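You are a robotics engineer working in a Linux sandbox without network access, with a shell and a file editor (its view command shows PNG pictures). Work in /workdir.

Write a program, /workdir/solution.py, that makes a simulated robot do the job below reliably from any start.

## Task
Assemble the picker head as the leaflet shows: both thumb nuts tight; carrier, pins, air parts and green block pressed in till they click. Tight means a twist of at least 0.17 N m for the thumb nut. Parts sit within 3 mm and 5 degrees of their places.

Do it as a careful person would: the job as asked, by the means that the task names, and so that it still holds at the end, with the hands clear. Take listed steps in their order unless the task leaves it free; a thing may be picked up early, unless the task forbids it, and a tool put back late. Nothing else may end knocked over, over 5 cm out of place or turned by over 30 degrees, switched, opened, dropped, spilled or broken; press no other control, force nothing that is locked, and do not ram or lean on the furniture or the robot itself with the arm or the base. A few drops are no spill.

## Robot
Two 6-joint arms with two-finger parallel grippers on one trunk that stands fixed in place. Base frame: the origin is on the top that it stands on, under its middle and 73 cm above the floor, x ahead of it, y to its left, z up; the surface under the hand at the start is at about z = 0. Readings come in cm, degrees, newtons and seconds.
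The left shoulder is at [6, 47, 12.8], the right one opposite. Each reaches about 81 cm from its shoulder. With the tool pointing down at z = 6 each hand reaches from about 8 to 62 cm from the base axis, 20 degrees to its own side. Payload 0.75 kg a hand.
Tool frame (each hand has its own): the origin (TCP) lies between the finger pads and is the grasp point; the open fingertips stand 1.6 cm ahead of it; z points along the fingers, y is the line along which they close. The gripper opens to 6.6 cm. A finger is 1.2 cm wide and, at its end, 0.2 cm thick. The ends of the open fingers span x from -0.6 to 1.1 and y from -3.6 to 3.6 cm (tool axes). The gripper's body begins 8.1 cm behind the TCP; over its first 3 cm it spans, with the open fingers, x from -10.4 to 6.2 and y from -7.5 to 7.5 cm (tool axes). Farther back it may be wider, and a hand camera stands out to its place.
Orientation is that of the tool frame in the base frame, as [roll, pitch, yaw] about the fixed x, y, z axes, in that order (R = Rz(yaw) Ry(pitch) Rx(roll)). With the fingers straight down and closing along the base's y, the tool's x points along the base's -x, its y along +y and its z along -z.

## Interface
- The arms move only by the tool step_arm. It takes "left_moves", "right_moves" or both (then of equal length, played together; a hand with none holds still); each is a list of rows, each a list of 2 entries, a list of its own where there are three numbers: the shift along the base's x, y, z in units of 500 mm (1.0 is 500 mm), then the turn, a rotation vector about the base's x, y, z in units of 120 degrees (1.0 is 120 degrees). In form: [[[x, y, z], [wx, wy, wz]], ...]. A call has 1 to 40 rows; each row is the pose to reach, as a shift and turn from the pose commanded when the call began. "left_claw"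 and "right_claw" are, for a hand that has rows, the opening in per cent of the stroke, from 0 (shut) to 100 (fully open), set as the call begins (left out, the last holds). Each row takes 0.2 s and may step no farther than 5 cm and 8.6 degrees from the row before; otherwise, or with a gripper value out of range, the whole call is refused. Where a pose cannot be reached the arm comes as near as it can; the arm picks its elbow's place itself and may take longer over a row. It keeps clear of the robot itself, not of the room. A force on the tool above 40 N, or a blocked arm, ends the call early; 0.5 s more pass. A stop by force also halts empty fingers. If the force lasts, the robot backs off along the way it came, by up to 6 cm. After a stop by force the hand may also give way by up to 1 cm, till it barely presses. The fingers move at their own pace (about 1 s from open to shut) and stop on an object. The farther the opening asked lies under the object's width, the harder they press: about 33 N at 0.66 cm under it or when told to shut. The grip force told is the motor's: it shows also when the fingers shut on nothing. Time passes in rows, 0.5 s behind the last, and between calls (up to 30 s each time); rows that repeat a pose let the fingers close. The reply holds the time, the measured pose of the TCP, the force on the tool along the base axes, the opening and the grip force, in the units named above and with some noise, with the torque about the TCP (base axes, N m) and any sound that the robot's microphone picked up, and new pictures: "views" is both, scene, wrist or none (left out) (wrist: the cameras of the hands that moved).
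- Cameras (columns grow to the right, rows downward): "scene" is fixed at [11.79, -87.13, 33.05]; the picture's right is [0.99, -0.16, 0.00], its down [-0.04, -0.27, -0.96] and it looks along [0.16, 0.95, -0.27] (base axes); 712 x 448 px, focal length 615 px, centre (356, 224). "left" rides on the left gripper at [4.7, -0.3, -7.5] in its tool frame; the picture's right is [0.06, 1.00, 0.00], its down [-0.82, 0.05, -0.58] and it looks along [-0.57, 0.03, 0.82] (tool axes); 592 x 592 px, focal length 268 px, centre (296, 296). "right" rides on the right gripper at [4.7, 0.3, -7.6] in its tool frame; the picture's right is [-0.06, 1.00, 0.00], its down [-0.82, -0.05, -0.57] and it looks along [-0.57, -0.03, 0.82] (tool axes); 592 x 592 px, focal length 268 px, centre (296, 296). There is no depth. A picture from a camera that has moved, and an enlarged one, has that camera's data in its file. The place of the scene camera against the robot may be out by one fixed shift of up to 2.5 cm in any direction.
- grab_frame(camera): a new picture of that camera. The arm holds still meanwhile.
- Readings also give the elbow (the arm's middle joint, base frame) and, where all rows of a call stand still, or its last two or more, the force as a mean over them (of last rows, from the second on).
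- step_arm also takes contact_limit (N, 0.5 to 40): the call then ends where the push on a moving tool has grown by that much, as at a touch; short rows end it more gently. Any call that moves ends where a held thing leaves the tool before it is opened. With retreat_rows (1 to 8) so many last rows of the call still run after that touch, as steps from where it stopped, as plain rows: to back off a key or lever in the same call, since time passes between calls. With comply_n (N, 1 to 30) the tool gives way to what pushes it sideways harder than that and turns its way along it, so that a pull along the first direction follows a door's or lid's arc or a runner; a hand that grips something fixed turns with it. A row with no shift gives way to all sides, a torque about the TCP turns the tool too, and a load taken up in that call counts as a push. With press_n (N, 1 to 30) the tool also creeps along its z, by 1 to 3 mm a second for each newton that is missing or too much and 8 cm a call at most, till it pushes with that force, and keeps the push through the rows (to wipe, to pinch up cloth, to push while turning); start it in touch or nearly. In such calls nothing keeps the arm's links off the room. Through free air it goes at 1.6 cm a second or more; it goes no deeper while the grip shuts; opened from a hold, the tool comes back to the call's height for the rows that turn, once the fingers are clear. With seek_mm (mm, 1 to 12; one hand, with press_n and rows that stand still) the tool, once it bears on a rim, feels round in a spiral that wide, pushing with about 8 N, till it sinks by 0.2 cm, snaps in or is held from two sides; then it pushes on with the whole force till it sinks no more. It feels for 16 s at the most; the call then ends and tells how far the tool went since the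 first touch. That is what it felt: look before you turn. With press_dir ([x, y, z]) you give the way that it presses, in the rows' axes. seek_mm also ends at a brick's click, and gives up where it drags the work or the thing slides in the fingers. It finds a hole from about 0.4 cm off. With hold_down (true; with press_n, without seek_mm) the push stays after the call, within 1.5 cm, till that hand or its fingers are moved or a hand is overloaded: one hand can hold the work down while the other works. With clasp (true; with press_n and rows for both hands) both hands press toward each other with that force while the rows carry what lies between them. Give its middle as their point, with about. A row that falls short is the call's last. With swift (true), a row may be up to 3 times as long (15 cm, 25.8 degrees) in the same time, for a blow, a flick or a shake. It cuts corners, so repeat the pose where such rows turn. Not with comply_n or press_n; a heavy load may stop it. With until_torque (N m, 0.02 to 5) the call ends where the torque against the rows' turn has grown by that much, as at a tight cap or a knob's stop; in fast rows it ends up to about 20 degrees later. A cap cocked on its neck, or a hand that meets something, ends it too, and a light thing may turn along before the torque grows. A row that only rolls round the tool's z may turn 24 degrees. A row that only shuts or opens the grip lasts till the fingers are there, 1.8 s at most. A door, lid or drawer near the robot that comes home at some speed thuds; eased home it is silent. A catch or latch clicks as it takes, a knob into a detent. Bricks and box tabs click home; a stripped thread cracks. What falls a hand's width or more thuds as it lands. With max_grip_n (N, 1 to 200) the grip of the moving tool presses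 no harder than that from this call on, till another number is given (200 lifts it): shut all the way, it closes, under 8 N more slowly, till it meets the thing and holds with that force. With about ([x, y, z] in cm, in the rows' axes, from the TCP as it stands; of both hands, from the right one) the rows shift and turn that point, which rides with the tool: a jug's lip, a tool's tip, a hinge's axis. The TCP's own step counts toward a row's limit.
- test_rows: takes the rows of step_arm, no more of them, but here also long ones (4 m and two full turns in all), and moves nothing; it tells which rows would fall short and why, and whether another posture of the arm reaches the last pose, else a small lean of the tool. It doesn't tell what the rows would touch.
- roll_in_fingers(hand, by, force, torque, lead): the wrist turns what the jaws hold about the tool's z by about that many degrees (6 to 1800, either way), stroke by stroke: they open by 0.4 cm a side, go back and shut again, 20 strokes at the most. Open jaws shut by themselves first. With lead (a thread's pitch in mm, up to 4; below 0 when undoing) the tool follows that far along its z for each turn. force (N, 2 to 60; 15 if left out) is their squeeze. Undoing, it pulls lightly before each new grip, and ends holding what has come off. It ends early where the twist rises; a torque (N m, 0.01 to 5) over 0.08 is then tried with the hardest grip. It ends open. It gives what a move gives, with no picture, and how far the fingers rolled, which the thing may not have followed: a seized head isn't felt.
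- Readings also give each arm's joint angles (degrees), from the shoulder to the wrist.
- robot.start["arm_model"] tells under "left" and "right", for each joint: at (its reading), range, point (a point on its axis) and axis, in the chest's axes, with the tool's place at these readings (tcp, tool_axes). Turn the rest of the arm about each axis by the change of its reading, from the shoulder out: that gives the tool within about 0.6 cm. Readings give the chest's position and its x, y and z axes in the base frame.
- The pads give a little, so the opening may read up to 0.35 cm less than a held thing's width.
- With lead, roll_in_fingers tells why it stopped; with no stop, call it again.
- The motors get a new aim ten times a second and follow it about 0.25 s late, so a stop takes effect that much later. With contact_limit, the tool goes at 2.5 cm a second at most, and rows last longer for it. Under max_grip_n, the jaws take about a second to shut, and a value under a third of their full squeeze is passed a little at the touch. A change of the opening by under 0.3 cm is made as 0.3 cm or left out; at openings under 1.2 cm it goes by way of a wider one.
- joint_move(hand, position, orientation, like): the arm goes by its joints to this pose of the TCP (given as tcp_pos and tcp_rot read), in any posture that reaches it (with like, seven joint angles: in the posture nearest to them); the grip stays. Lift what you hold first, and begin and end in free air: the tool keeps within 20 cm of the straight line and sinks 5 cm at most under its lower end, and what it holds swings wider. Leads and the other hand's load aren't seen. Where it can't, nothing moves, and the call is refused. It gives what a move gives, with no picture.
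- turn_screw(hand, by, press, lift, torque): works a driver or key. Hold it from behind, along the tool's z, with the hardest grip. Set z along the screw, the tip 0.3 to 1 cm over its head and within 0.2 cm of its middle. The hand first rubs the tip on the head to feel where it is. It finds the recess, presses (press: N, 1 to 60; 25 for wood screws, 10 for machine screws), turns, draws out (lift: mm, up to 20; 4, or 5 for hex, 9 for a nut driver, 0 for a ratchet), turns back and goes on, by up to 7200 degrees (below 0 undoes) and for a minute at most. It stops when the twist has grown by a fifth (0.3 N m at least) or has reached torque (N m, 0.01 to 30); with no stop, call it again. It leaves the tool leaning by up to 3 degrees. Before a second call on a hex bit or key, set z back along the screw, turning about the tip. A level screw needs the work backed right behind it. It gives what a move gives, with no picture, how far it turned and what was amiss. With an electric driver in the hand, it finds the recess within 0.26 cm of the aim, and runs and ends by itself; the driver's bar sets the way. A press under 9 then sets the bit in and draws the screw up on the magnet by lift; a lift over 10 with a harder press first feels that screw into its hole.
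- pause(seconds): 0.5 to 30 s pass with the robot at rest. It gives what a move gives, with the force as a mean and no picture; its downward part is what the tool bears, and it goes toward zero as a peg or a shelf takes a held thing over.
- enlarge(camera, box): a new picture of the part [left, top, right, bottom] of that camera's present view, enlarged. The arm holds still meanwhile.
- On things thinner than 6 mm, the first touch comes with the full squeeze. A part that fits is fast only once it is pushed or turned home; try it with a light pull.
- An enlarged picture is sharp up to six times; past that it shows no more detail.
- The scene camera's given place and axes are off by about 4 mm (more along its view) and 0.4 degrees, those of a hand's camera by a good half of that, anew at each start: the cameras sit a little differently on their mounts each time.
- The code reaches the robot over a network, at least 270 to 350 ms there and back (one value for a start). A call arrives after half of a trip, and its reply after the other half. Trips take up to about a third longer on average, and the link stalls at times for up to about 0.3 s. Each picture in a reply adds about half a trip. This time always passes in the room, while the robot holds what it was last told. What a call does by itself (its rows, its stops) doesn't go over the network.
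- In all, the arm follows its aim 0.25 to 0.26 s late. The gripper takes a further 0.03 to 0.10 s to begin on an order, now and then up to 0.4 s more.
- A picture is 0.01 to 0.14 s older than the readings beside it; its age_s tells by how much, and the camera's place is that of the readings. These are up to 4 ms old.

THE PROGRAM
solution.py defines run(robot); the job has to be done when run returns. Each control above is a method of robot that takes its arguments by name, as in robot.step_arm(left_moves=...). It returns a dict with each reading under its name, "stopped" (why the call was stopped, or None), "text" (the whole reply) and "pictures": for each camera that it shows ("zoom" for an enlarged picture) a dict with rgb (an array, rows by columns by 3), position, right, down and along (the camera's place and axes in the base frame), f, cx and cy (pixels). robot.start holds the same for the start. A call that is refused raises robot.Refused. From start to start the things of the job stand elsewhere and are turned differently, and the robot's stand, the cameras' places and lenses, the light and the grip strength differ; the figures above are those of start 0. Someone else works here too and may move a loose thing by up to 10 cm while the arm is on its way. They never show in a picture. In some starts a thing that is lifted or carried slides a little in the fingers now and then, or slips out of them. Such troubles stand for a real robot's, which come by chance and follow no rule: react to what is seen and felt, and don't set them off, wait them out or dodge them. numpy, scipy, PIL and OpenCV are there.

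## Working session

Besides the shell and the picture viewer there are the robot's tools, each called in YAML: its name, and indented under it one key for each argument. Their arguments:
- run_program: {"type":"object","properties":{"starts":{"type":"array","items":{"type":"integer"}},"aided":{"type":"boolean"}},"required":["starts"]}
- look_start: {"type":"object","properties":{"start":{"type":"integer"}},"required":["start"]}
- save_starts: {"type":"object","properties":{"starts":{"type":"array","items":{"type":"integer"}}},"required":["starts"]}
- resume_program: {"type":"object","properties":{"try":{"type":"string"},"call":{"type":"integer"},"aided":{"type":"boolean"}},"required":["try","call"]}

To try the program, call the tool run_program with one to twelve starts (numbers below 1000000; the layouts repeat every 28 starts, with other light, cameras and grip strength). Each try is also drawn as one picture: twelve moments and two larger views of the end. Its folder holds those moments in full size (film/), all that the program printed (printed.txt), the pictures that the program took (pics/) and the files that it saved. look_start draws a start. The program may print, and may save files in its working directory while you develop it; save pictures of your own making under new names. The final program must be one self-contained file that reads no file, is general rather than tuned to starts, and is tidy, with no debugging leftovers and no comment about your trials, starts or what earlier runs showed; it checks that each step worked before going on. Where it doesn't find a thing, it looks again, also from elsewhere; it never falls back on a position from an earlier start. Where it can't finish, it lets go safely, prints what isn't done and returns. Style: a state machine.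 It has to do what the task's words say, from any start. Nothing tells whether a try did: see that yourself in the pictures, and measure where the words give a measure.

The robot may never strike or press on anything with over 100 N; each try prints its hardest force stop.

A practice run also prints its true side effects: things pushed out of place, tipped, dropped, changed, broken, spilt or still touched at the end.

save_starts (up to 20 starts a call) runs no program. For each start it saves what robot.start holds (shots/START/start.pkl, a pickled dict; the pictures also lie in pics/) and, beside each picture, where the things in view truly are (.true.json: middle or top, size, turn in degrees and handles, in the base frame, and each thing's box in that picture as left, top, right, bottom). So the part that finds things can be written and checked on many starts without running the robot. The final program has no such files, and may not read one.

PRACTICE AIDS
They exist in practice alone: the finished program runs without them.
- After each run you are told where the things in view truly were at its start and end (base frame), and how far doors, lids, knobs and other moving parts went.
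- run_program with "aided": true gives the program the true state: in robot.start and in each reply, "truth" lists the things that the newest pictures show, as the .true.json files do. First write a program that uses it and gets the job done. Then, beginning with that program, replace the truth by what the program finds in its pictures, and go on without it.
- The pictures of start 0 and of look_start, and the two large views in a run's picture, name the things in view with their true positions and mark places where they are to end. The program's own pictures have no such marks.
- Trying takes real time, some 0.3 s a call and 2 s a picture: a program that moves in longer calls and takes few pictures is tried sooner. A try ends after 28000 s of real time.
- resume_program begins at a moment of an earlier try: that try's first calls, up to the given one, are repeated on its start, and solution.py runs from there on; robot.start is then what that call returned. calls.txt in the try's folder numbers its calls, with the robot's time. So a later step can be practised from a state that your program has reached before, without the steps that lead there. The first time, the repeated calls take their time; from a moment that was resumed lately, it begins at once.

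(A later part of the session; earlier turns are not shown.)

```bash
cd /workdir; cat src/f_find.py; cat dev/dbg.py
```

```text
# ----------------------------------------------------------------------------
# Finding parts in views.
# ----------------------------------------------------------------------------

# The least qualities of a fit for a part in its seat, a pin in the rack, a loose part, and one that needs no second look.
SEATED, RACKED, THERE, SURE = 0.4, 0.62, 0.58, 0.74


def quality(kind, fit, views, blockers):
    """How well a fitted part agrees with the views, in its edges and its colours, from 0 to 1."""
    inside, outside = colour_match(kind.shape, fit.pose, views, kind.hue, blockers)
    return (0.7 * fit.score + 0.3 * inside - 0.3 * outside) * min(1.0, fit.count / 15)


def climb(world, kind, match, views, blockers, grain):
    """Turns a matched pose step by step, for as long as it matches better."""
    for size in np.array([0.5, 0.25]) / kind.radius:
        for _ in range(3):
            t = match[1]
            trials = [world.lowered(kind, twisted(t, np.r_[0, 0, 0, sign * size * axis], t[:3, 3]))
                      for axis in t[:3, :3].T[:3 if kind.fold else 2] for sign in (1, -1)]
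            best = max((match_on_level(kind.shape, u, views, 0.5, 0.25, blockers, grain) for u in trials),
                       key=lambda m: m[0])
            if best[0] < match[0] + 0.005:
                break
            match = best
    return match


def resting_matches(world, kind, views, point, radius, blockers, grain):
    """The best match of each way that a part may lie within radius of a point, best first."""
    step = min(30, 60 / kind.radius)
    matches = []
    for up in kind.ups:
        for yaw in kind.yaws(up, step):
            t = world.lowered(kind, pose(point, turn(EZ, yaw) @ swing(up, EZ)))
            matches.append(match_on_level(kind.shape, t, views, radius, 0.25, blockers, grain))
    return sorted(matches, key=lambda m: -m[0])


def fit_resting(world, kind, t, views, blockers):
    """Fits a part that rests on the bench, starting from pose t. Gives its quality and pose."""
    per_cm = max(v.f / norm(v.pose[:3, 3] - t[:3, 3]) for v in views)
    for blur in ((0.2, 0.12), (0.1, 0.07), (0.05, 0.04)):
        covariance = spread((0.4, 0.4, 0.06), 5) + kind.rolling(t)
        fit = fit_shape(kind.shape, t, views, covariance, blockers, np.maximum(np.array(blur) * per_cm, 1.2),
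                        world.lowered(kind, t), most=250)
        t = fit.pose
    afloat = abs((t - world.lowered(kind, t))[2, 3])
    return quality(kind, fit, views, blockers) - 0.1 * ramp(afloat, 0.12, 0.35), t


def recognise(world, kind, views, guess, radius, but=()):
    """The quality and pose of the best part of this kind that lies within radius of a guessed pose."""
    point = guess[:3, 3]
    blockers = world.blockers(but)
    grain = max(0.1, radius / 25, 1.2 * min(norm(v.pose[:3, 3] - point) / v.f for v in views))
    matches = resting_matches(world, kind, views, point, radius, blockers, grain)
    chosen = []
    for match in matches:
        if len(chosen) < 3 and match[0] > 0.7 * matches[0][0] and all(differ(kind, match[1], m[1]) for m in chosen):
            chosen.append(match)
    starts = []
    for match in chosen:
        tipped = world.settled(kind, match[1])
        if differ(kind, tipped, match[1], 0.1, 4):
            starts.append(match_on_level(kind.shape, tipped, views, 0.6, 0.25, blockers, grain)[1])
        starts.append(climb(world, kind, match, views, blockers, grain)[1])
    fits = [fit_resting(world, kind, t, views, blockers) for t in [guess] + starts]
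    return max(fits, key=lambda f: f[0] + 0.02 * (f is fits[0]))


def agreement(world, part, views):
    """How well the views agree with a part that lies just where it is believed to."""
    per_cm = max(v.f / norm(v.pose[:3, 3] - part.pose[:3, 3]) for v in views)
    blockers, blur = world.blockers([part]), np.maximum(np.array([0.08, 0.05, 0.04]) * per_cm, 1.2)
    return quality(part.kind, fit_shape(part.kind.shape, part.pose, views, spread(0.06, 1.5), blockers, blur), views,
                   blockers)


def worth(view, points, blockers):
    """How much a view tells of what lies at each point, from 0 to 1."""
    sight = view.pose[:3, 3] - points
    distance = np.linalg.norm(sight, axis=1)
    return view.shows(points, blockers, 8) * np.minimum(25 / distance, 1) ** 2 * ramp(sight[:, 2] / distance, 0.4, 0.65)


class Tile:
    """A square of the bench: its cells, and the views of it, each with a cell that it shows and its worth at each."""

    HALF, GRAIN = 3.0, 0.15

    def __init__(self, world, middle, views, blockers):
        self.cells = level_grid(self.HALF, self.GRAIN) + middle
        points, size = self.cells.reshape(-1, 3), self.cells.shape[:2]
        points[:, 2] = world.floor(points)
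        free = np.all([solid.gap(points + height * EZ) > 0 for solid in blockers for height in (0.4, 1.0)], 0)
        self.seen = []
        for view in views:
            worths = cv2.blur(worth(view, points + 1.2 * EZ, blockers).reshape(size), (9, 9)) ** 2 * free.reshape(size)
            if worths.mean() > 0.03:
                bare = copy.copy(view)
                bare.blinds = []
                self.seen.append((bare, np.tensordot(worths, self.cells) / worths.sum(), worths))
        self.seen = sorted(self.seen, key=lambda s: -s[2].sum())[:3]

    def possible(self, kind):
        """The cells that have this kind's hue close by or, if it has none, unknown edges in all directions."""
        around = level_grid(self.HALF + 15 * self.GRAIN, self.GRAIN) + self.cells[20, 20] + EZ
        near = np.ones((1 + 2 * int(4 * min(kind.radius, 3.7)),) * 2)
        signs = []
        for view, _, worths in self.seen:
            pixels = view.project(around)
            if kind.hue < DARK:
                layers = [cv2.blur(colour_shares(view.sample(pixels))[kind.hue], (4, 4))]
            else:
                layers = [cv2.remap(edges, np.float32(pixels), None, cv2.INTER_LINEAR) / 255 for edges in view.maps(1)[:8:2]]
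            signs.append(np.min([cv2.dilate(layer, near) for layer in layers], 0)[15:-15, 15:-15] * (worths > 0.1))
        return np.max(signs, 0) > 0.5

    def matches(self, kind):
        """The best score and pose here of each way that a part may lie."""
        possible = self.possible(kind)
        for up in kind.ups if possible.any() else ():
            for yaw in kind.yaws(up, min(20, 60 / kind.radius)):
                axes = turn(EZ, yaw) @ swing(up, EZ)
                height = -EZ * (kind.corners @ axes[2]).min()
                scores = sum(worths * shift_scores(kind.shape, pose(anchor + height, axes), view, self.cells - anchor,
                                                   0.25, (), self.GRAIN) for view, anchor, worths in self.seen)
                scores = possible * (scores + 0.05) / (sum(worths for _, _, worths in self.seen) + 0.2)
                best = np.unravel_index(scores.argmax(), scores.shape)
                yield float(scores[best]), pose(self.cells[best] + height, axes)


def bench_tiles(world, views):
    known = [(world.bench, np.eye(4))] + [(part.kind.shape, part.pose) for part in world.parts]
    views, blockers = [without_edges(view, known) for view in views], world.blockers()
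    tiles = [Tile(world, (x, y, 0), views, blockers) for x in range(-33, 16, 6) for y in range(-39, 34, 6)]
    return [tile for tile in tiles if tile.seen]


def best_views(world, views, point):
    """The three views, or fewer, that show a point best; the very best comes last."""
    worths = np.array([worth(view, point[None], world.blockers())[0] for view in views])
    return [views[k] for k in np.argsort(worths)[-3:] if worths[k] > 0.4 * worths.max(initial=0)]


class Sightings:
    """The places on the bench that look like a part of one kind. They are fitted only as they are asked for."""

    def __init__(self, world, kind, views, tiles):
        self.world, self.kind, self.views = world, kind, views
        self.places, self.fits = [], {}
        for _, t in sorted((match for tile in tiles for match in tile.matches(kind)), key=lambda m: -m[0])[:400]:
            if all(norm((t - other.pose)[:2, 3]) > max(0.8 * kind.radius, 1.8) for other in self.places):
                self.places.append(Part(kind, t))

    def is_free(self, part):
        return not any(part.overlaps(other) for other in self.world.parts)

    def best(self, count):
        """The qualities and parts in the most likely places that no known part takes up, best first."""
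        places = list(itertools.islice(filter(self.is_free, self.places), count))
        for place in places:
            views = [] if place in self.fits else best_views(self.world, self.views, place.pose[:3, 3])
            if views:
                score, t = recognise(self.world, self.kind, views, place.pose, 1.0)
                hidden = any(solid.gap(t[:3, 3]) < 0.5 * self.kind.radius for solid in self.world.uprights())
                self.fits[place] = score * (not hidden), Part(self.kind, t, views)
        fits = [self.fits[place] for place in places if place in self.fits]
        return sorted((f for f in fits if self.is_free(f[1])), key=lambda f: -f[0])


def racked_pins(world, views):
    """The pins that the views show standing in the rack, other than those that are known."""
    pins = []
    for hole in PIN_HOLES:
        pin = Part(PIN, pose((*hole, RACK_TOP - 0.88 + PIN.height / 2)), racked=True)
        chosen = best_views(world, views, pin.pose[:3, 3] + EZ)
        if chosen and not any(pin.overlaps(other) for other in world.parts) and agreement(world, pin, chosen) > RACKED:
            pins.append(pin)
    return pins


def find_parts(world, kinds, views):
    """Adds a part for each of the listed kinds to the world, the clearest first. Gives those that are in doubt."""
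    tiles, kinds, doubtful = bench_tiles(world, views), list(kinds), []
    sightings = {kind: Sightings(world, kind, views, tiles) for kind in dict.fromkeys(kinds)}
    while kinds:
        found = [f for kind in dict.fromkeys(kinds) for f in sightings[kind].best(2 + kinds.count(kind))]
        score, part = max(found, key=lambda f: f[0], default=(0, None))
        if score < THERE - 0.1:
            break
        kinds.remove(part.kind)
        world.parts.append(part)
        if score < SURE:
            doubtful.append(part)
    return doubtful


def nearest_twin(kind, t, like):
    """Of the poses that are the same as t for this kind of part, the one turned most like another pose."""
    twins = t @ kind.twins()
    best = twins[np.argmax(np.einsum("nij,ij->n", twins[:, :3, :3], like[:3, :3]))]
    return best if kind.fold else pose(best[:3, 3], swing(like[:3, 2], best[:3, 2]) @ like[:3, :3])


def differ(kind, a, b, cm=1.0, degrees=35):
    change = twist_between(a, nearest_twin(kind, b, a))
    return norm(change[:3]) > cm or math.degrees(norm(change[3:])) > degrees


def squeezed(kind, t):
    """A part's pose in the tool's frame once the pads have squared and centred it."""
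    closing = unit(cross(t[:3, 2], cross(EY, t[:3, 2])))
    if kind.fold:
        closing = max((sign * t[:3, axis] for axis in (0, 1) for sign in (1, -1)), key=lambda v: v[1])
    grip = t[:3, 3] + t[:3, 2] * ((FINGERTIP / 2 - t[:3, 3]) @ t[:3, 2])
    return twisted(t, np.r_[0, -grip[1], 0, rotvec(swing(closing, EY))], grip)


def fit_held(arm, kind, in_hand, views, blockers):
    """The quality and the pose in the tool's frame of a held part, which may have slid or swung between the pads."""
    tool = arm.tool()
    frame = block_diag(tool[:3, :3], tool[:3, :3])
    per_cm = views[-1].f / norm(views[-1].pose[:3, 3] - tool[:3, 3])

    def fitted(start, looseness):
        covariance = frame @ spread((looseness, 0.04, looseness), (1.5, 40 * looseness, 1.5)) @ frame.T
        t = tool @ start
        grip = t[:3, 3] + t[:3, 2] * ((apply(tool, FINGERTIP / 2) - t[:3, 3]) @ t[:3, 2])
        blur = np.maximum(np.array([0.12, 0.08, 0.05, 0.03]) * per_cm, 1.3)
        fit = max((fit_shape(kind.shape, t @ like, views, covariance + kind.rolling(t), blockers, blur, centre=grip)
                   for like in kind.likenesses), key=lambda f: f.score)
        return quality(kind, fit, views, blockers), inv(tool) @ fit.pose

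    trials = []
    for degrees in (-30, -20, -10, 0, 10, 20, 30):
        for depth in (-0.5, 0, 0.5, 1.0):
            t = tool @ twisted(in_hand, np.r_[0, 0, depth, 0, math.radians(degrees), 0], FINGERTIP / 2)
            score, slide = best_slide(slide_scores(kind.shape, t, views[-1], 14, 4, 0.25, blockers), 4, 60)
            trials.append((score - 0.0005 * abs(degrees) - 0.03 * abs(depth),
                           inv(tool) @ shifted(t, views[-1].pose[:3, 1] * slide[1] / per_cm)))
    kept = fitted(in_hand, 0.1)
    moved = max((fitted(t, 0.3) for _, t in sorted(trials, key=lambda m: -m[0])[:2]), key=lambda f: f[0])
    return moved if moved[0] > kept[0] + 0.04 else kept


def refit(world, part, views, covariance=spread((0.2, 0.2, 0.05), 4)):
    """Corrects the pose of the carrier, which sways and tips on its rod."""
    per_cm = views[-1].f / norm(views[-1].pose[:3, 3] - part.pose[:3, 3])
    blur = np.maximum(np.array([0.2, 0.14, 0.09, 0.06, 0.04, 0.03]) * per_cm, 1.3)
    fit = max((fit_shape(part.kind.shape, part.pose, views[-1:], covariance, world.solids([part]), blur[first:])
               for first in (0, 3)), key=lambda f: f.score)
    if fit.score > 0.4:
        part.put(fit.pose)
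    return fit


def fit_seated(world, part, seat, views):
    """The quality and the pose of a part that should be in its seat, but may stand proud of it or lean."""
    kind, home = part.kind, seat.pose
    blockers = world.bench.solids + world.solids([part])
    if kind in (SPRING, PISTON):
        blockers = [Well(seat.mouth(), BORE)]
    per_cm = max(v.f / norm(v.pose[:3, 3] - home[:3, 3]) for v in views)
    blur = np.maximum(np.array([0.15, 0.1, 0.06, 0.04]) * per_cm, 1.3)
    fits = []
    for height in np.arange(0, seat.entry + 0.3, max(0.35, seat.entry / 8)):
        for like in kind.likenesses:
            t = lifted(home, height) @ like
            foot = t[:3, 3] - EZ * kind.height / 2
            fit = fit_shape(kind.shape, t, views, spread((0.06, 0.06, 0.3), 4) + kind.rolling(t), blockers, blur,
                            centre=foot, most=250)
            fits.append((quality(kind, fit, views, blockers) - 0.03 * (height > 0), fit.pose))
    return max(fits, key=lambda f: f[0])
import pickle,os,time,io,sys,traceback
np.set_printoptions(precision=2,suppress=True,linewidth=170)
NAMES={'air fitting':FITTING,'air silencer':SILENCER,'terminal block':TERMINAL,'code reader':READER,'insulating plate':INSULATOR,'cylinder block':CYLINDER,'return spring':SPRING,'brass piston':PISTON,'end plate':END_PLATE,'thumb nut':NUT,'pin carrier':CARRIER,'gripper pin':PIN}
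class D: last={}; n=0; calls=0; clock=0; job=None; truth={}; verbose=True
def snap(view,items,tag,gamma=0.7):
    im=(255*(view.smooth/64/255.)**gamma).astype(np.uint8)
    cols=[(255,0,255),(0,255,255),(255,255,0),(255,60,60)]
    for k,(sh,t) in enumerate(items):
        for u,v in outline_of(sh,t,view,(),300)[1]:
            cv2.circle(im,(int(round(u*8)),int(round(v*8))),7,cols[k%4],-1,cv2.LINE_8,3)
    cv2.putText(im,'%d %s'%(D.calls,tag),(3,18),0,0.65,(255,0,255),2,cv2.LINE_AA)
    os.makedirs('dbg',exist_ok=True)
    cv2.imwrite('dbg/%04d_%03d_%s.jpg'%(D.calls,D.n,tag.split()[0]),im[...,::-1],[1,88]); D.n+=1
def deg(t): return np.r_[t[:3],np.degrees(t[3:])]
def say(*a):
    with open('log.txt','a') as f: print('%4d %4.0fs'%(D.calls,D.clock),*a,file=f)
def desc(t): return '%s z%s x%s'%(t[:3,3],t[:3,2],t[:3,0])
class Spy:
    def __init__(s,robot): s._r=robot; s.start=robot.start; s.Refused=robot.Refused
    def __getattr__(s,name):
        def f(**k):
            r=getattr(s._r,name)(**k); D.calls+=1; D.clock=r.get('clock',D.clock); D.last=r
            for t in r.get('truth') or []: D.truth.setdefault(t['name'],[]).append((D.calls,t))
            if 'pop' in r['text']: say('   POP',r['left_wrist_force'],r['right_wrist_force'])
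            extra=[l for l in r['text'].split('\n') if not l.startswith(('left','right','chest','clock','truth','picture','stops so far')) and l.strip()]
            if r['stopped'] or (extra and name not in('grab_frame','enlarge')): say('   !',name,r['stopped'],'|',' / '.join(extra)[:400])
            return r
        return f
def _slim(v):
    d=dict(v.__dict__); d['_maps']={}; d.pop('known',0); d['smooth']=cv2.imencode('.png',np.uint8(v.smooth/64+0.5))[1]; return d
def _fat(v,d):
    v.__dict__.update(d)
    v.smooth=np.uint16(64*cv2.GaussianBlur(cv2.imdecode(v.__dict__.pop('rgb'),1).astype(np.float32),(0,0),0.7)) if 'rgb' in d else np.uint16(cv2.imdecode(d['smooth'],1))*64
    v.known=np.zeros(v.smooth.shape[:2],np.uint8)
import fcntl,ctypes,gc,contextlib,resource
@contextlib.contextmanager
def slot():
    while True:
        for k in range(2):
            f=open('/workdir/dev/lock%d'%k,'w')
            try: fcntl.flock(f,fcntl.LOCK_EX|fcntl.LOCK_NB)
            except OSError: f.close(); continue
            try: yield
            finally: trim(); f.close()
            return
        time.sleep(2)
def trim():
    gc.collect()
    for o in gc.get_objects():
        if type(o) is View: o._maps.clear()
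    try: ctypes.CDLL(None).malloc_trim(0)
    except Exception: pass
_fp=find_parts
def find_parts(*a):
    trim()
    with slot(): return _fp(*a)
CLASSES={c.__name__:c for c in list(globals().values()) if isinstance(c,type) and c.__module__==View.__module__}
def _make(name): return CLASSES[name].__new__(CLASSES[name])
class Pk(pickle.Pickler):
    def persistent_id(s,o):
        if isinstance(o,Kind): return ('kind',o.name)
        if isinstance(o,Spy): return ('robot',)
        if isinstance(o,type) and issubclass(o,Exception): return ('robot',)
        if o is _make: return ('make',)
        if o is _fat: return ('fat',)
        if isinstance(o,Shape): return ('shape',[k for k,v in D.job.world.__dict__.items() if v is o][0])
    def reducer_override(s,o):
        if type(o).__name__ in CLASSES and type(o) is CLASSES[type(o).__name__]:
            if isinstance(o,View): return _make,('View',),_slim(o),None,None,_fat
            return _make,(type(o).__name__,),o.__dict__
        return NotImplemented
def load_job(path,robot=None):
    class Up(pickle.Unpickler):
        def persistent_load(s,p):
            if p[0]=='kind': return [k for k in NAMES.values() if k.name==p[1]][0]
            if p[0]=='shape': return globals()[p[1]+'_shape']()
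            return {'robot':robot,'make':_make,'fat':_fat}[p[0]]
    job,state,D.calls=Up(open(path,'rb')).load(); D.job=job
    job.world.__dict__.setdefault('levels',np.array(LEVELS)); job.world.__dict__.setdefault('helper',None); job.world.__dict__.setdefault('helper_solids',[])
    for a in job.world.arms:
        a.__dict__.setdefault('weight',0.0)
        if int(path.split('runs/')[1][:3])<31: q=a.angles_at(a.aim,a.q); a.aim=a.commanded(q,0*q); a.aim_doubt=3
    return job,state
def save_job(job,state):
    os.makedirs('st',exist_ok=True); D.job=job
    Pk(open('st/%04d_%s.pkl'%(D.calls,state),'wb'),4).dump((job,state,D.calls))
def wrap(owner,name,after):
    f=getattr(owner,name) if not isinstance(owner,dict) else owner[name]
    def g(*a,**k):
        t=time.process_time(); r=f(*a,**k); after(r,time.process_time()-t,*a,**k); return r
    if isinstance(owner,dict): owner[name]=g
    else: setattr(owner,name,g)
def _rec(r,dt,world,kind,views,guess,radius,*a,**k):
    if radius>1.2:
        say('  recognise',kind.name,'%.2f'%r[0],desc(r[1]),near_true(kind,r[1]),'cpu %.1f'%dt)
        snap(views[-1],[(kind.shape,r[1])],'rec %.2f'%r[0])
def near_true(kind,t):
    n=[k for k,v in NAMES.items() if v is kind][0]; c=t[:3,3]
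    ts=sorted(truth(n,D.off),key=lambda t:norm(t[0]-c))
    return ('TRUE-est %s tilt %s yaw %s'%((ts[0][0]-c).round(1),ts[0][1],ts[0][2])) if ts else ''
def _held(r,dt,arm,kind,in_hand,views,*a):
    say('  held %.2f change'%r[0],deg(twist_between(in_hand,r[1])),'cpu %.1f'%dt)
    snap(views[-1],[(kind.shape,arm.tool()@r[1]),(D.job.world.bench,np.eye(4))],'held %.2f'%r[0])
def _leg(r,dt,p):
    if r: say('  leg',p.part.kind.name,r.arm.hand,'cost %.1f final %d'%(r.cost,r.final),'pick',desc(r.pick),'open %.1f'%r.opening,'place',desc(r.place),'cpu %.1f'%dt)
def _slide(r,dt,arm,target,*a,**k):
    if D.verbose: say('   slide',arm.hand[0],target[:3,3],'err',deg(twist_between(target,arm.tool())),'F',arm.force.round(),true_of(D.job) if D.job.in_hand is not None else '')
def _grip(r,dt,arm,*a,**k): say('   grip %.2f -> %.2f'%(a[0],arm.opening),r[arm.hand+'_gripper_force'])
_loc=World.localise
def _localise(s,arm,views,centre,*a):
    t=arm.tool(); f=_loc(s,arm,views,centre,*a)
    say('   localise %.2f n %d corr'%(f.score,f.count),deg(twist_between(t,arm.tool())))
    if f.score<0.5: snap(views[0],[(s.bench,np.eye(4))],'loc %.2f'%f.score)
    return f
World.localise=_localise
def _seated(r,dt,world,part,seat,views):
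    say('  seated %.2f miss'%r[0],deg(seat.miss(r[1])),near_true(part.kind,seat.pose),'cpu %.1f'%dt); snap(views[-1],[(part.kind.shape,r[1])],'seated %.2f'%r[0])
wrap(globals(),'fit_seated',_seated); wrap(globals(),'refit',lambda r,dt,w,p,v,*a:(say('    host %.2f'%r.score,deg(D.job.seats[11].miss(p.pose)),near_true(CARRIER,p.pose)),snap(v[-1],[(p.kind.shape,r.pose)],'host %.2f'%r.score)))
wrap(globals(),'agreement',lambda r,dt,w,p,v: say('    agree %s %.2f'%(p.kind.name,r)))
wrap(Sightings,'best',lambda r,dt,s,n: n>3 and s.kind is not NUT and say('  sightings',s.kind.name,' '.join('%.2f%s'%(s,p.pose[:3,3].round(1)) for s,p in r),'cpu %.0f'%dt))
wrap(globals(),'find_parts',lambda r,dt,w,*a: [say('  found',p.kind.name,'?' if p in r else '',desc(p.pose)) for p in w.parts]+[say('cpu',dt)])
cv2.setNumThreads(1)
wrap(World,'find_leaflet',lambda r,dt,*a: say('  leaflet %.2f'%r.score,r.pose[:3,3]))
wrap(Job,'failed',lambda r,dt,job,why,then: (say('FAILED',job.failures,repr(why),'->',r.__name__),isinstance(why,Exception) and not isinstance(why,Trouble) and say(''.join(traceback.format_exception(why)[-4:]))))
wrap(globals(),'recognise',_rec); wrap(globals(),'fit_held',_held); wrap(Planner,'first_leg',_leg); wrap(Arm,'slide',_slide); wrap(Arm,'grip',_grip)
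class Halt(BaseException): pass
D.steps=0; D.stop=lambda j,s: False
def _hook(name):
    f=getattr(Job,name)
    def g(s):
        say(name.upper(),s.seat.kind.name if s.seat else '',time.strftime('%H:%M') if name=='choose' else '')
        if name in ('choose','steady'): trim()
        if name in SAVE: save_job(s,name)
        D.steps+=1
        if D.steps>1 and D.stop(s,name): save_job(s,name); raise Halt()
        return f(s)
    g.__name__=name; setattr(Job,name,g)
SAVE=('choose','grasp','insert','verify','finish','search','recover')
def hook_states():
    for n in ('start','calibrate','survey','choose','steady','plan','approach','grasp','carry','set_down','align','insert','tamp','press','screw','release','verify','search','recover','finish','lay_aside','give_up'):
        if getattr(Job,n,None): _hook(n)
def resume(robot,path):
    job,state=load_job(path,Spy(robot)); hook_states(); D.off=getattr(job,'off',D.off); job.refused=robot.Refused
    for a in job.world.arms:
        old=a.reading; a.take(robot.start)
        if norm(twist_between(old,a.reading)*(1,1,1,20,20,20))>1: a.aim,a.aim_doubt=a.reading,10
    return job,getattr(job,state)
def run(robot):
    hook_states(); job=D.job=Job(Spy(robot))
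    pins=[t['centre'] for t in robot.start.get('truth') or [] if t['name']=='gripper pin']
    if pins: D.off=job.off=np.array(pins[0])*(1,1,0)-(6,-17,0)
    job.run(job.start); say('END',stack())
def truth(name,off=(32.5,9,0),near=None):
    ts=[t for t in D.last.get('truth') or [] if name in t['name']]
    return [((np.array(t['centre'])-off).round(1),t.get('tilt'),t.get('yaw')) for t in ts]
def true_of(job):
    n=[k for k,v in NAMES.items() if v is job.part.kind][0]; c=job.part.pose[:3,3] if job.in_hand is None else (job.arm.tool()@job.in_hand)[:3,3]
    ts=sorted(truth(n,D.off),key=lambda t:norm(t[0]-c))
    return ('TRUE-est %s tilt %s yaw %s'%(ts[0][0]-c,ts[0][1],ts[0][2])) if ts else ''
D.off=(32.5,9,0)
def _push(r,dt,arm,*a,**k): say('   push',a[1],'miss',deg(D.job.miss()) if D.job.in_hand is not None else arm.tool()[:3,3],'F',arm.force.round(),true_of(D.job))
wrap(Arm,'push',_push); wrap(Arm,'twist',lambda r,dt,arm: say('   twist %.2f'%r,'q6 %.0f'%np.degrees(arm.q[5]),arm.tool()[:3,3],'F',arm.force.round(),arm.opening,true_of(D.job)))
wrap(Job,'look_at_held',lambda r,dt,job,*a: say('     miss',deg(job.miss()),true_of(job)))
def stack():
    return ' | '.join('%s %s t%s y%s'%(t['name'].split()[-1],np.array(t['centre'])-D.off,t['tilt'],t['yaw']) for t in D.last.get('truth') or [] if t['name'] in ('pin carrier','brass piston','thumb nut','end plate','gripper pin') and norm((np.array(t['centre'])-D.off)[:2])<7)
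```

```bash
cd /workdir; cat src/g_plan.py
```

```text
# ----------------------------------------------------------------------------
# Planning: paths, viewpoints, and the grips that take a part to its place.
# ----------------------------------------------------------------------------

HOVER, BACK_OFF = 5.5, 4.5
SIGHT, TO_FINGERTIPS = unit((-0.16, 0, 0.99)), unit((-0.47, 0, 0.88))


def strain(q):
    """How awkward joint angles are: small in the middle of their range, infinite where there are none."""
    q = np.degrees(q)
    excess = np.stack([(55 - q[..., 2]) / 15, (28 - q[..., 4]) / 12, (q[..., 4] - 110) / 7, (q[..., 1] - 58) / 6,
                       (np.abs(q[..., 3]) - 110) / 30, (np.abs(q[..., 5]) - 150) / 12, (q[..., 2] - 155) / 10])
    return np.nan_to_num((np.maximum(excess, 0) ** 2).sum(0), nan=np.inf)


def tool_down(yaw, tilt=0.0):
    """The tool's axes; a positive tilt, about the closing direction, takes the camera's side down."""
    return turn(EZ, yaw) @ np.diag([-1.0, 1, -1]) @ turn(EY, -tilt)


def joint_path(arm, stops):
    path = []
    for a, b in zip(stops, stops[1:]):
        count = math.ceil(max(np.abs(b - a).max() / 0.11, norm((arm.tool(a) - arm.tool(b))[:3, 3]) / 3.5, 1e-3))
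        path += [a + (b - a) * (k + 1) / count for k in range(count)]
    return path


def raised(arm, tool, height):
    """Joint angles with the tool at this height at least, drawn toward the shoulder where the arm is too short."""
    inward = unit((arm.base() - tool)[:3, 3] * (1, 1, 0))
    for pull in range(20):
        q = arm.posture(shifted(tool, EZ * max(height - tool[2, 3], 0) + inward * pull))
        if q is not None and (q[2] > 0.55 or not pull):
            return [q]
    return []


def waypoints(arm, goal):
    """Joint angles that a path may go by: its two ends first, then postures over and beside them."""
    points = [arm.q, goal, arm.posture(arm.stand @ pose((28, 16 * arm.side, 22), tool_down(-60 * arm.side)))]
    for tool in (arm.tool(), arm.tool(goal)):
        for height in (9.5, 12, 15, 18, 22, 26):
            points += raised(arm, tool, height) if height > tool[2, 3] else []
        for shift in ((8, 0, 0), (16, 0, 0), (8, 10 * arm.side, 0), (0, 12 * arm.side, 0), (-8, 0, 0)):
            points += raised(arm, shifted(tool, shift), 16)
    return np.array(points)


def clear_path(world, arm, goal, held=None, in_hand=None):
    """Joint angles from here to goal along which the hand, and the part that it holds, touch nothing; or None.

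    Away from its ends the path stays high enough to pass over parts that are not where they were seen.
    """
    ends = [arm.tool()[:2, 3], arm.tool(goal)[:2, 3]]
    lowest = np.vstack([FINGERTIP, apply(in_hand, held.kind.points)]) if held else FINGERTIP[None]

    def room(q):
        tool = arm.tool(q)
        points = apply(tool, lowest)
        if points[:, 2].min() < min(7, 3 * min(norm(tool[:2, 3] - end) for end in ends)):
            return -np.inf
        least = world.hand_room(tool, arm.opening, [held])
        return min(least, world.room(points, 0.8, [held])) if held else least

    @functools.lru_cache(maxsize=None)
    def is_clear(a, b):
        steps = [stops[a]] + joint_path(arm, stops[[a, b]])
        halves = [(u + v) / 2 for u, v in zip(steps, steps[1:])]
        return all(room(q) >= enough for q in steps[:0:-3] + halves + steps[1:])

    enough, stops = min(1.5, room(arm.q) - 0.15, room(goal) - 0.15), waypoints(arm, goal)
    lengths = 0.05 + np.linalg.norm((stops[:, None] - stops) * (1, 1, 1, 0.4, 0.4, 0.3), axis=2)
    while True:
        route, before = [1], dijkstra(lengths, indices=0, return_predecessors=True)[1]
        while route[0] > 0:
            route.insert(0, before[route[0]])
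        if route[0] < 0:
            return None
        blocked = next(((a, b) for a, b in zip(route, route[1:]) if not is_clear(a, b)), None)
        if blocked is None:
            return joint_path(arm, stops[route])
        lengths[blocked] = np.inf


def viewpoints(world, arms, point, distance, avoid=(), slant=15):
    """Arms and tool poses from which the camera sees a point, best first.

    The line of sight leans about slant degrees from upright, and away from the directions in avoid.
    """
    axes = np.array([tool_down(yaw, tilt) for yaw in range(0, 360, 15) for tilt in range(-50, 41, 10)])
    options = []
    for arm in arms:
        tools = np.tile(np.eye(4), (len(axes), 1, 1))
        tools[:, :3, :3], tools[:, :3, 3] = axes, point - axes @ (arm.mount()[:3, 3] + distance * SIGHT)
        q, sight = arm.postures(tools), axes @ SIGHT
        costs = strain(q) + 0.25 * np.nan_to_num(np.abs(q - arm.q).max(1))
        costs += ((np.degrees(np.arccos(-sight[:, 2])) - slant) / 25) ** 2
        for direction in avoid:
            costs += 2 * ramp(sight @ direction, 0.8, 0.98)
        options += [(cost, arm, tool) for cost, tool in zip(costs, tools) if cost < 8]
    for _, arm, tool in sorted(options, key=lambda option: option[0]):
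        eye = apply(tool, arm.mount()[:3, 3])
        blockers = world.bench.solids + list(world.furniture.values())
        blockers += [s for s in world.solids() if norm(s.centre - point) > 2.5]
        if (tool[2, 3] > 7 and world.hand_room(tool, STROKE) > 1.5
                and not any(s.hides((point + 0.3 * EZ)[None], eye, 0.1)[0] for s in blockers if s.gap(point) > 0.3)):
            yield arm, tool


@functools.lru_cache(maxsize=None)
def grips_of(kind):
    """The tool's poses in a part's frame that hold it, one of each set of twins, and the widths held."""
    grips, widths = [], []
    for closing, width, height, reach in kind.holds:
        for angle in (0, 4, 8, *np.arange(15, 181, 7.5), 38, 41, 49, 52):
            ahead = turn(closing, angle) @ -EZ
            for y in (closing, -closing):
                axes = np.array([cross(y, ahead), y, ahead]).T
                tip = FINGERTIP * (kind is not NUT, 1, 1)
                grip = pose(EZ * (height - kind.height / 2) + reach * ahead - axes @ tip, axes)
                points = apply(grip, hand_points(width)[0])
                if min(s.gap(points).min() for s in kind.shape.solids) > -0.13:
                    grips.append(grip)
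                    widths.append(width)
    return np.array(grips), np.array(widths)


def screw_stroke(arm, seat):
    """The tool's poses, 6 degrees apart, along the longest clockwise stroke that the arm can give a nut at its seat."""
    best = (-np.inf, None)
    _, _, height, reach = NUT.holds[0]
    for tilt in (0, -5, 5, -9, 9, -13, 13):
        axes = tool_down(0, tilt)
        grip = pose(EZ * (height - NUT.height / 2) + axes @ EZ * (reach - FINGERTIP[2]), axes)
        tools = np.array([seat @ pose(r=turn(EZ, -yaw)) @ grip for yaw in range(0, 540, 6)])
        q = arm.postures(lifted(tools, 0.7))
        good = (strain(q[1:]) < 2) & (np.abs(np.diff(q, axis=0)).max(1) < 0.2)
        for first in range(60):
            count = int(np.cumprod(good[first:first + 27]).sum())
            merit = count - 0.3 * abs(tilt) - np.nan_to_num(abs(q[first + count // 2, 5]))
            if count >= 10 and merit > best[0]:
                best = merit, tools[first:first + count + 1]
    if best[1] is None:
        raise Trouble("the arm cannot turn it")
    return best[1]


def steadying_grip(world, arm, host):
    """The tool's pose that holds the carrier by two sides, lying low and coming from the arm's own side."""
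    options = []
    for yaw in range(0, 360, 90):
        for lean in (82, 74, 66):
            axes = tool_down(yaw, -lean)
            tip = host.pose[:3, 3] + 0.4 * EZ - 0.3 * unit(axes[:, 2] * (1, 1, 0))
            tool = pose(tip - axes @ FINGERTIP, axes)
            cost = strain(arm.postures([tool, tool @ pose(-BACK_OFF * EZ)])).sum() + arm.side * axes[1, 2] - lean / 50
            if world.hand_room(tool, 5.6, [host]) > 0:
                options.append((cost, tool))
    cost, tool = min(options, key=lambda option: option[0], default=(np.inf, None))
    if cost > 8:
        raise Trouble("the carrier cannot be steadied")
    return tool


def tamping_pose(world, part):
    """The arm and the tool's pose that set the tips of the shut fingers on top of a part."""
    top = apply(part.pose, EZ * part.kind.height / 2)
    axes = [tool_down(yaw, tilt) for yaw in range(0, 360, 15) for tilt in (-16, -8, 0, 8, 16)]
    tools = np.array([pose(top - r @ FINGERTIP, r) for r in axes])
    options = []
    for arm in world.free_arms():
        costs = strain(arm.postures(tools)) + strain(arm.postures(lifted(tools, 3))) + 30 * (1 + tools[:, 2, 2])
        options += [(cost, arm, tool) for cost, tool in zip(costs, tools) if cost < 10]
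    for _, arm, tool in sorted(options, key=lambda option: option[0]):
        if world.hand_room(lifted(tool, -0.5), 0.0, [part]) > 0:
            return arm, tool
    raise Trouble("there is no room to press it")


def free_spots(world, part):
    """Level places where a part can be laid down, the roomiest first."""
    ring = np.vstack([circle(r, 12) for r in np.arange(0.5, part.kind.radius + 1, 0.7)])
    spots, chosen = [], []
    for x, y in itertools.product((-13.0, -10.0, -21.0, -25.0), np.arange(-27.0, 28, 3)):
        floors = world.floor(ring + (x, y))
        if np.ptp(floors) < 0.1 and world.room(np.c_[ring + (x, y), floors + 1.2], 0, [part], 6) > 1.1:
            near = min([norm(s.centre[:2] - (x, y)) - s.radius for s in world.solids([part])] + [8])
            spots.append((near + 2 * (floors[0] > 0), np.array([x, y, floors[0]])))
    for _, spot in sorted(spots, key=lambda s: -s[0]):
        if len(chosen) < 8 and all(norm(spot - other) > 6.5 for other in chosen):
            chosen.append(spot)
    return chosen


def rolled(kind, t, direction):
    """The pose of a round part, rolled so that its x comes as near as it can to a direction."""
    y = cross(t[:3, 2], direction)
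    if kind.fold or norm(y) < 0.1:
        return t
    return pose(t[:3, 3], np.array([cross(unit(y), t[:3, 2]), unit(y), t[:3, 2]]).T)


class Leg:
    """One carry: the tool's poses where an arm takes a part and leaves it, and the part's pose there."""

    def __init__(self, part, arm, pick, opening, width, place, end, final, cost):
        self.part, self.arm, self.pick, self.opening, self.width = part, arm, pick, opening, width
        self.place, self.end, self.final, self.cost = place, end, final, cost


class Planner:
    """Finds the cheapest chain of carries from where a part lies to its seat, setting it down on the way if need be.

    A station is a pose of the part: 0 is where it lies, 1 its seat, the others are free spots. An option is a grip by
    one arm at one station; options with the same key hold the part alike. Room is checked only for chosen options.
    """

    def __init__(self, world, part, seat, set_down_cost, banned, holder=None):
        self.world, self.part, self.seat, self.banned = world, part, seat, banned
        self.set_down_cost = set_down_cost
        self.grips, self.widths = grips_of(part.kind)
        self.stations, self.tools = [], np.zeros((0, 4, 4))
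        self.station, self.key, self.cost = np.zeros(0, int), np.zeros(0, int), np.zeros(0)
        self.openings = {}
        if holder:
            self._add_held(holder)
        else:
            self._add([rolled(part.kind, part.pose, cross(EZ, part.pose[:3, 2]))], HOVER, 42)
        self._add([lifted(seat.pose, seat.drop)], seat.entry - seat.drop + 1.0, 6)
        at_seat = self.tools[self.station == 1]
        costs = (np.degrees(np.arccos(np.clip(-at_seat[:, 2, 2], -1, 1))) / seat.tilt) ** 2
        if part.kind.height > 1.3 * part.kind.radius:
            costs += 1.5 * ramp(-at_seat[:, 2, :3] @ TO_FINGERTIPS, 0.9, 0.97)
        self.cost[self.station == 1] += costs

    def _add_held(self, arm):
        """Makes the grip that an arm has on the part the only option at the first station."""
        tool = arm.tool()
        t = rolled(self.part.kind, self.part.pose, tool[:3, 1])
        self.stations, self.tools, self.openings = [t], tool[None], {0: STROKE}
        self.station, self.cost = np.array([0]), np.array([0.0])
        self.key = np.array([2 * len(self.grips) + self.world.arms.index(arm)])
        self.grips, self.widths = np.r_[self.grips, [inv(t) @ tool]], np.r_[self.widths, arm.opening + 0.1]

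    def _add(self, poses, hover, skew_limit):
        """Adds stations that differ from the first one by a shift and a turn about the upright."""
        tools = poses[0] @ self.part.kind.twins()[:, None] @ self.grips
        grips = np.broadcast_to(np.arange(len(self.grips)), tools.shape[:2])
        usable = (tools[..., 2, 2] < -0.45) & (np.abs(tools[..., 2, 1]) < math.sin(math.radians(skew_limit)))
        tools, grips = tools[usable], grips[usable]
        points, wanted = hand_points(3.0)
        usable = (tools[:, 2, :3] @ points.T + tools[:, 2, 3:] - wanted).min(1) > -0.35
        tools, grips = tools[usable], grips[usable]
        costs = (np.arccos(np.clip(-tools[:, 2, 2], -1, 1)) / 1.0) ** 2 + (tools[:, 2, 1] / 0.35) ** 2
        tools = (np.array(poses) @ inv(poses[0]))[:, None] @ tools
        stations = len(self.stations) + np.arange(len(poses))
        self.stations += poses
        for arm in self.world.free_arms():
            over = arm.postures(lifted(tools, hover))
            total = costs + 0.5 * (strain(arm.postures(tools)) + strain(over))
            if not stations[0]:
                total += 0.2 * np.minimum(np.nan_to_num(np.abs(over - arm.q).max(-1)), 1)
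            rows, columns = np.nonzero(total < 9)
            self.tools = np.r_[self.tools, tools[rows, columns]]
            self.station = np.r_[self.station, stations[rows]]
            self.key = np.r_[self.key, 2 * grips[columns] + self.world.arms.index(arm)]
            self.cost = np.r_[self.cost, total[rows, columns]]

    def _add_spots(self):
        kind, spots = self.part.kind, free_spots(self.world, self.part)
        for up in kind.rests:
            axes = swing(up, EZ)
            height = -(kind.corners @ axes[2]).min()
            poses = [pose(spot + EZ * height, turn(EZ, yaw) @ axes) for spot in spots for yaw in kind.yaws(up, 20)]
            if poses:
                self._add(poses, HOVER, 6)

    def _check(self, option):
        """Adds to an option's cost what its lack of room is worth, and chooses how wide the fingers open there."""
        tool, station, arm = self.tools[option], self.station[option], self.world.arms[self.key[option] % 2]
        width, choices = self.widths[self.key[option] // 2], []
        for margin, cost in ((0.7, 0),) if station == 1 else ((1.5, 0), (0.8, 0.5)):
            opening = min(width + margin, STROKE)
            room = self.world.hand_room(tool, opening, [self.part])
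            choices.append((cost + (max(0.12 - room, 0) / 0.15) ** 2 if room > -0.5 else np.inf, opening))
        cost, self.openings[option] = min(choices)
        for hand, other in self.banned:
            cost += 2.5 * (hand == arm.hand and norm(twist_between(tool, other) * (0.5, 0.5, 0.5, 4, 4, 4)) < 1)
        self.cost[option] += cost

    def _cheapest(self):
        """The cost and the options of the cheapest chain."""
        def least(index, values, size):
            table = np.full(size, np.inf)
            np.minimum.at(table, index, values)
            return table

        taking = [np.where(self.station == 0, self.cost, np.inf)]
        leaving = []
        for _ in range(4 if len(self.stations) > 2 else 1):
            leaving.append(self.cost + least(self.key, taking[-1], 2 * len(self.grips))[self.key])
            lying = least(self.station, leaving[-1], len(self.stations))[self.station]
            taking.append(np.where(self.station > 1, lying + self.set_down_cost + self.cost, np.inf))
        totals = [np.where(self.station == 1, costs, np.inf).min(initial=np.inf) for costs in leaving]
        chain, station = [], 1
        if np.isfinite(min(totals)):
            for leg in range(int(np.argmin(totals)), -1, -1):
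                leave = np.where(self.station == station, leaving[leg], np.inf).argmin()
                take = np.where(self.key == self.key[leave], taking[leg], np.inf).argmin()
                chain, station = [take, leave] + chain, self.station[take]
        return min(totals), chain

    def _solve(self):
        while True:
            total, chain = self._cheapest()
            unchecked = [option for option in chain if option not in self.openings]
            if not unchecked:
                return total, chain
            for option in set(unchecked):
                self._check(option)

    def first_leg(self):
        """The first carry of the cheapest chain, or None."""
        total, chain = self._solve()
        if total > self.set_down_cost + 1:
            self._add_spots()
            total, chain = self._solve()
        if not chain:
            return None
        take, leave = chain[:2]
        return Leg(self.part, self.world.arms[self.key[take] % 2], self.tools[take], self.openings[take],
                   self.widths[self.key[take] // 2], self.tools[leave], self.stations[self.station[leave]],
                   len(chain) == 2, total)
```

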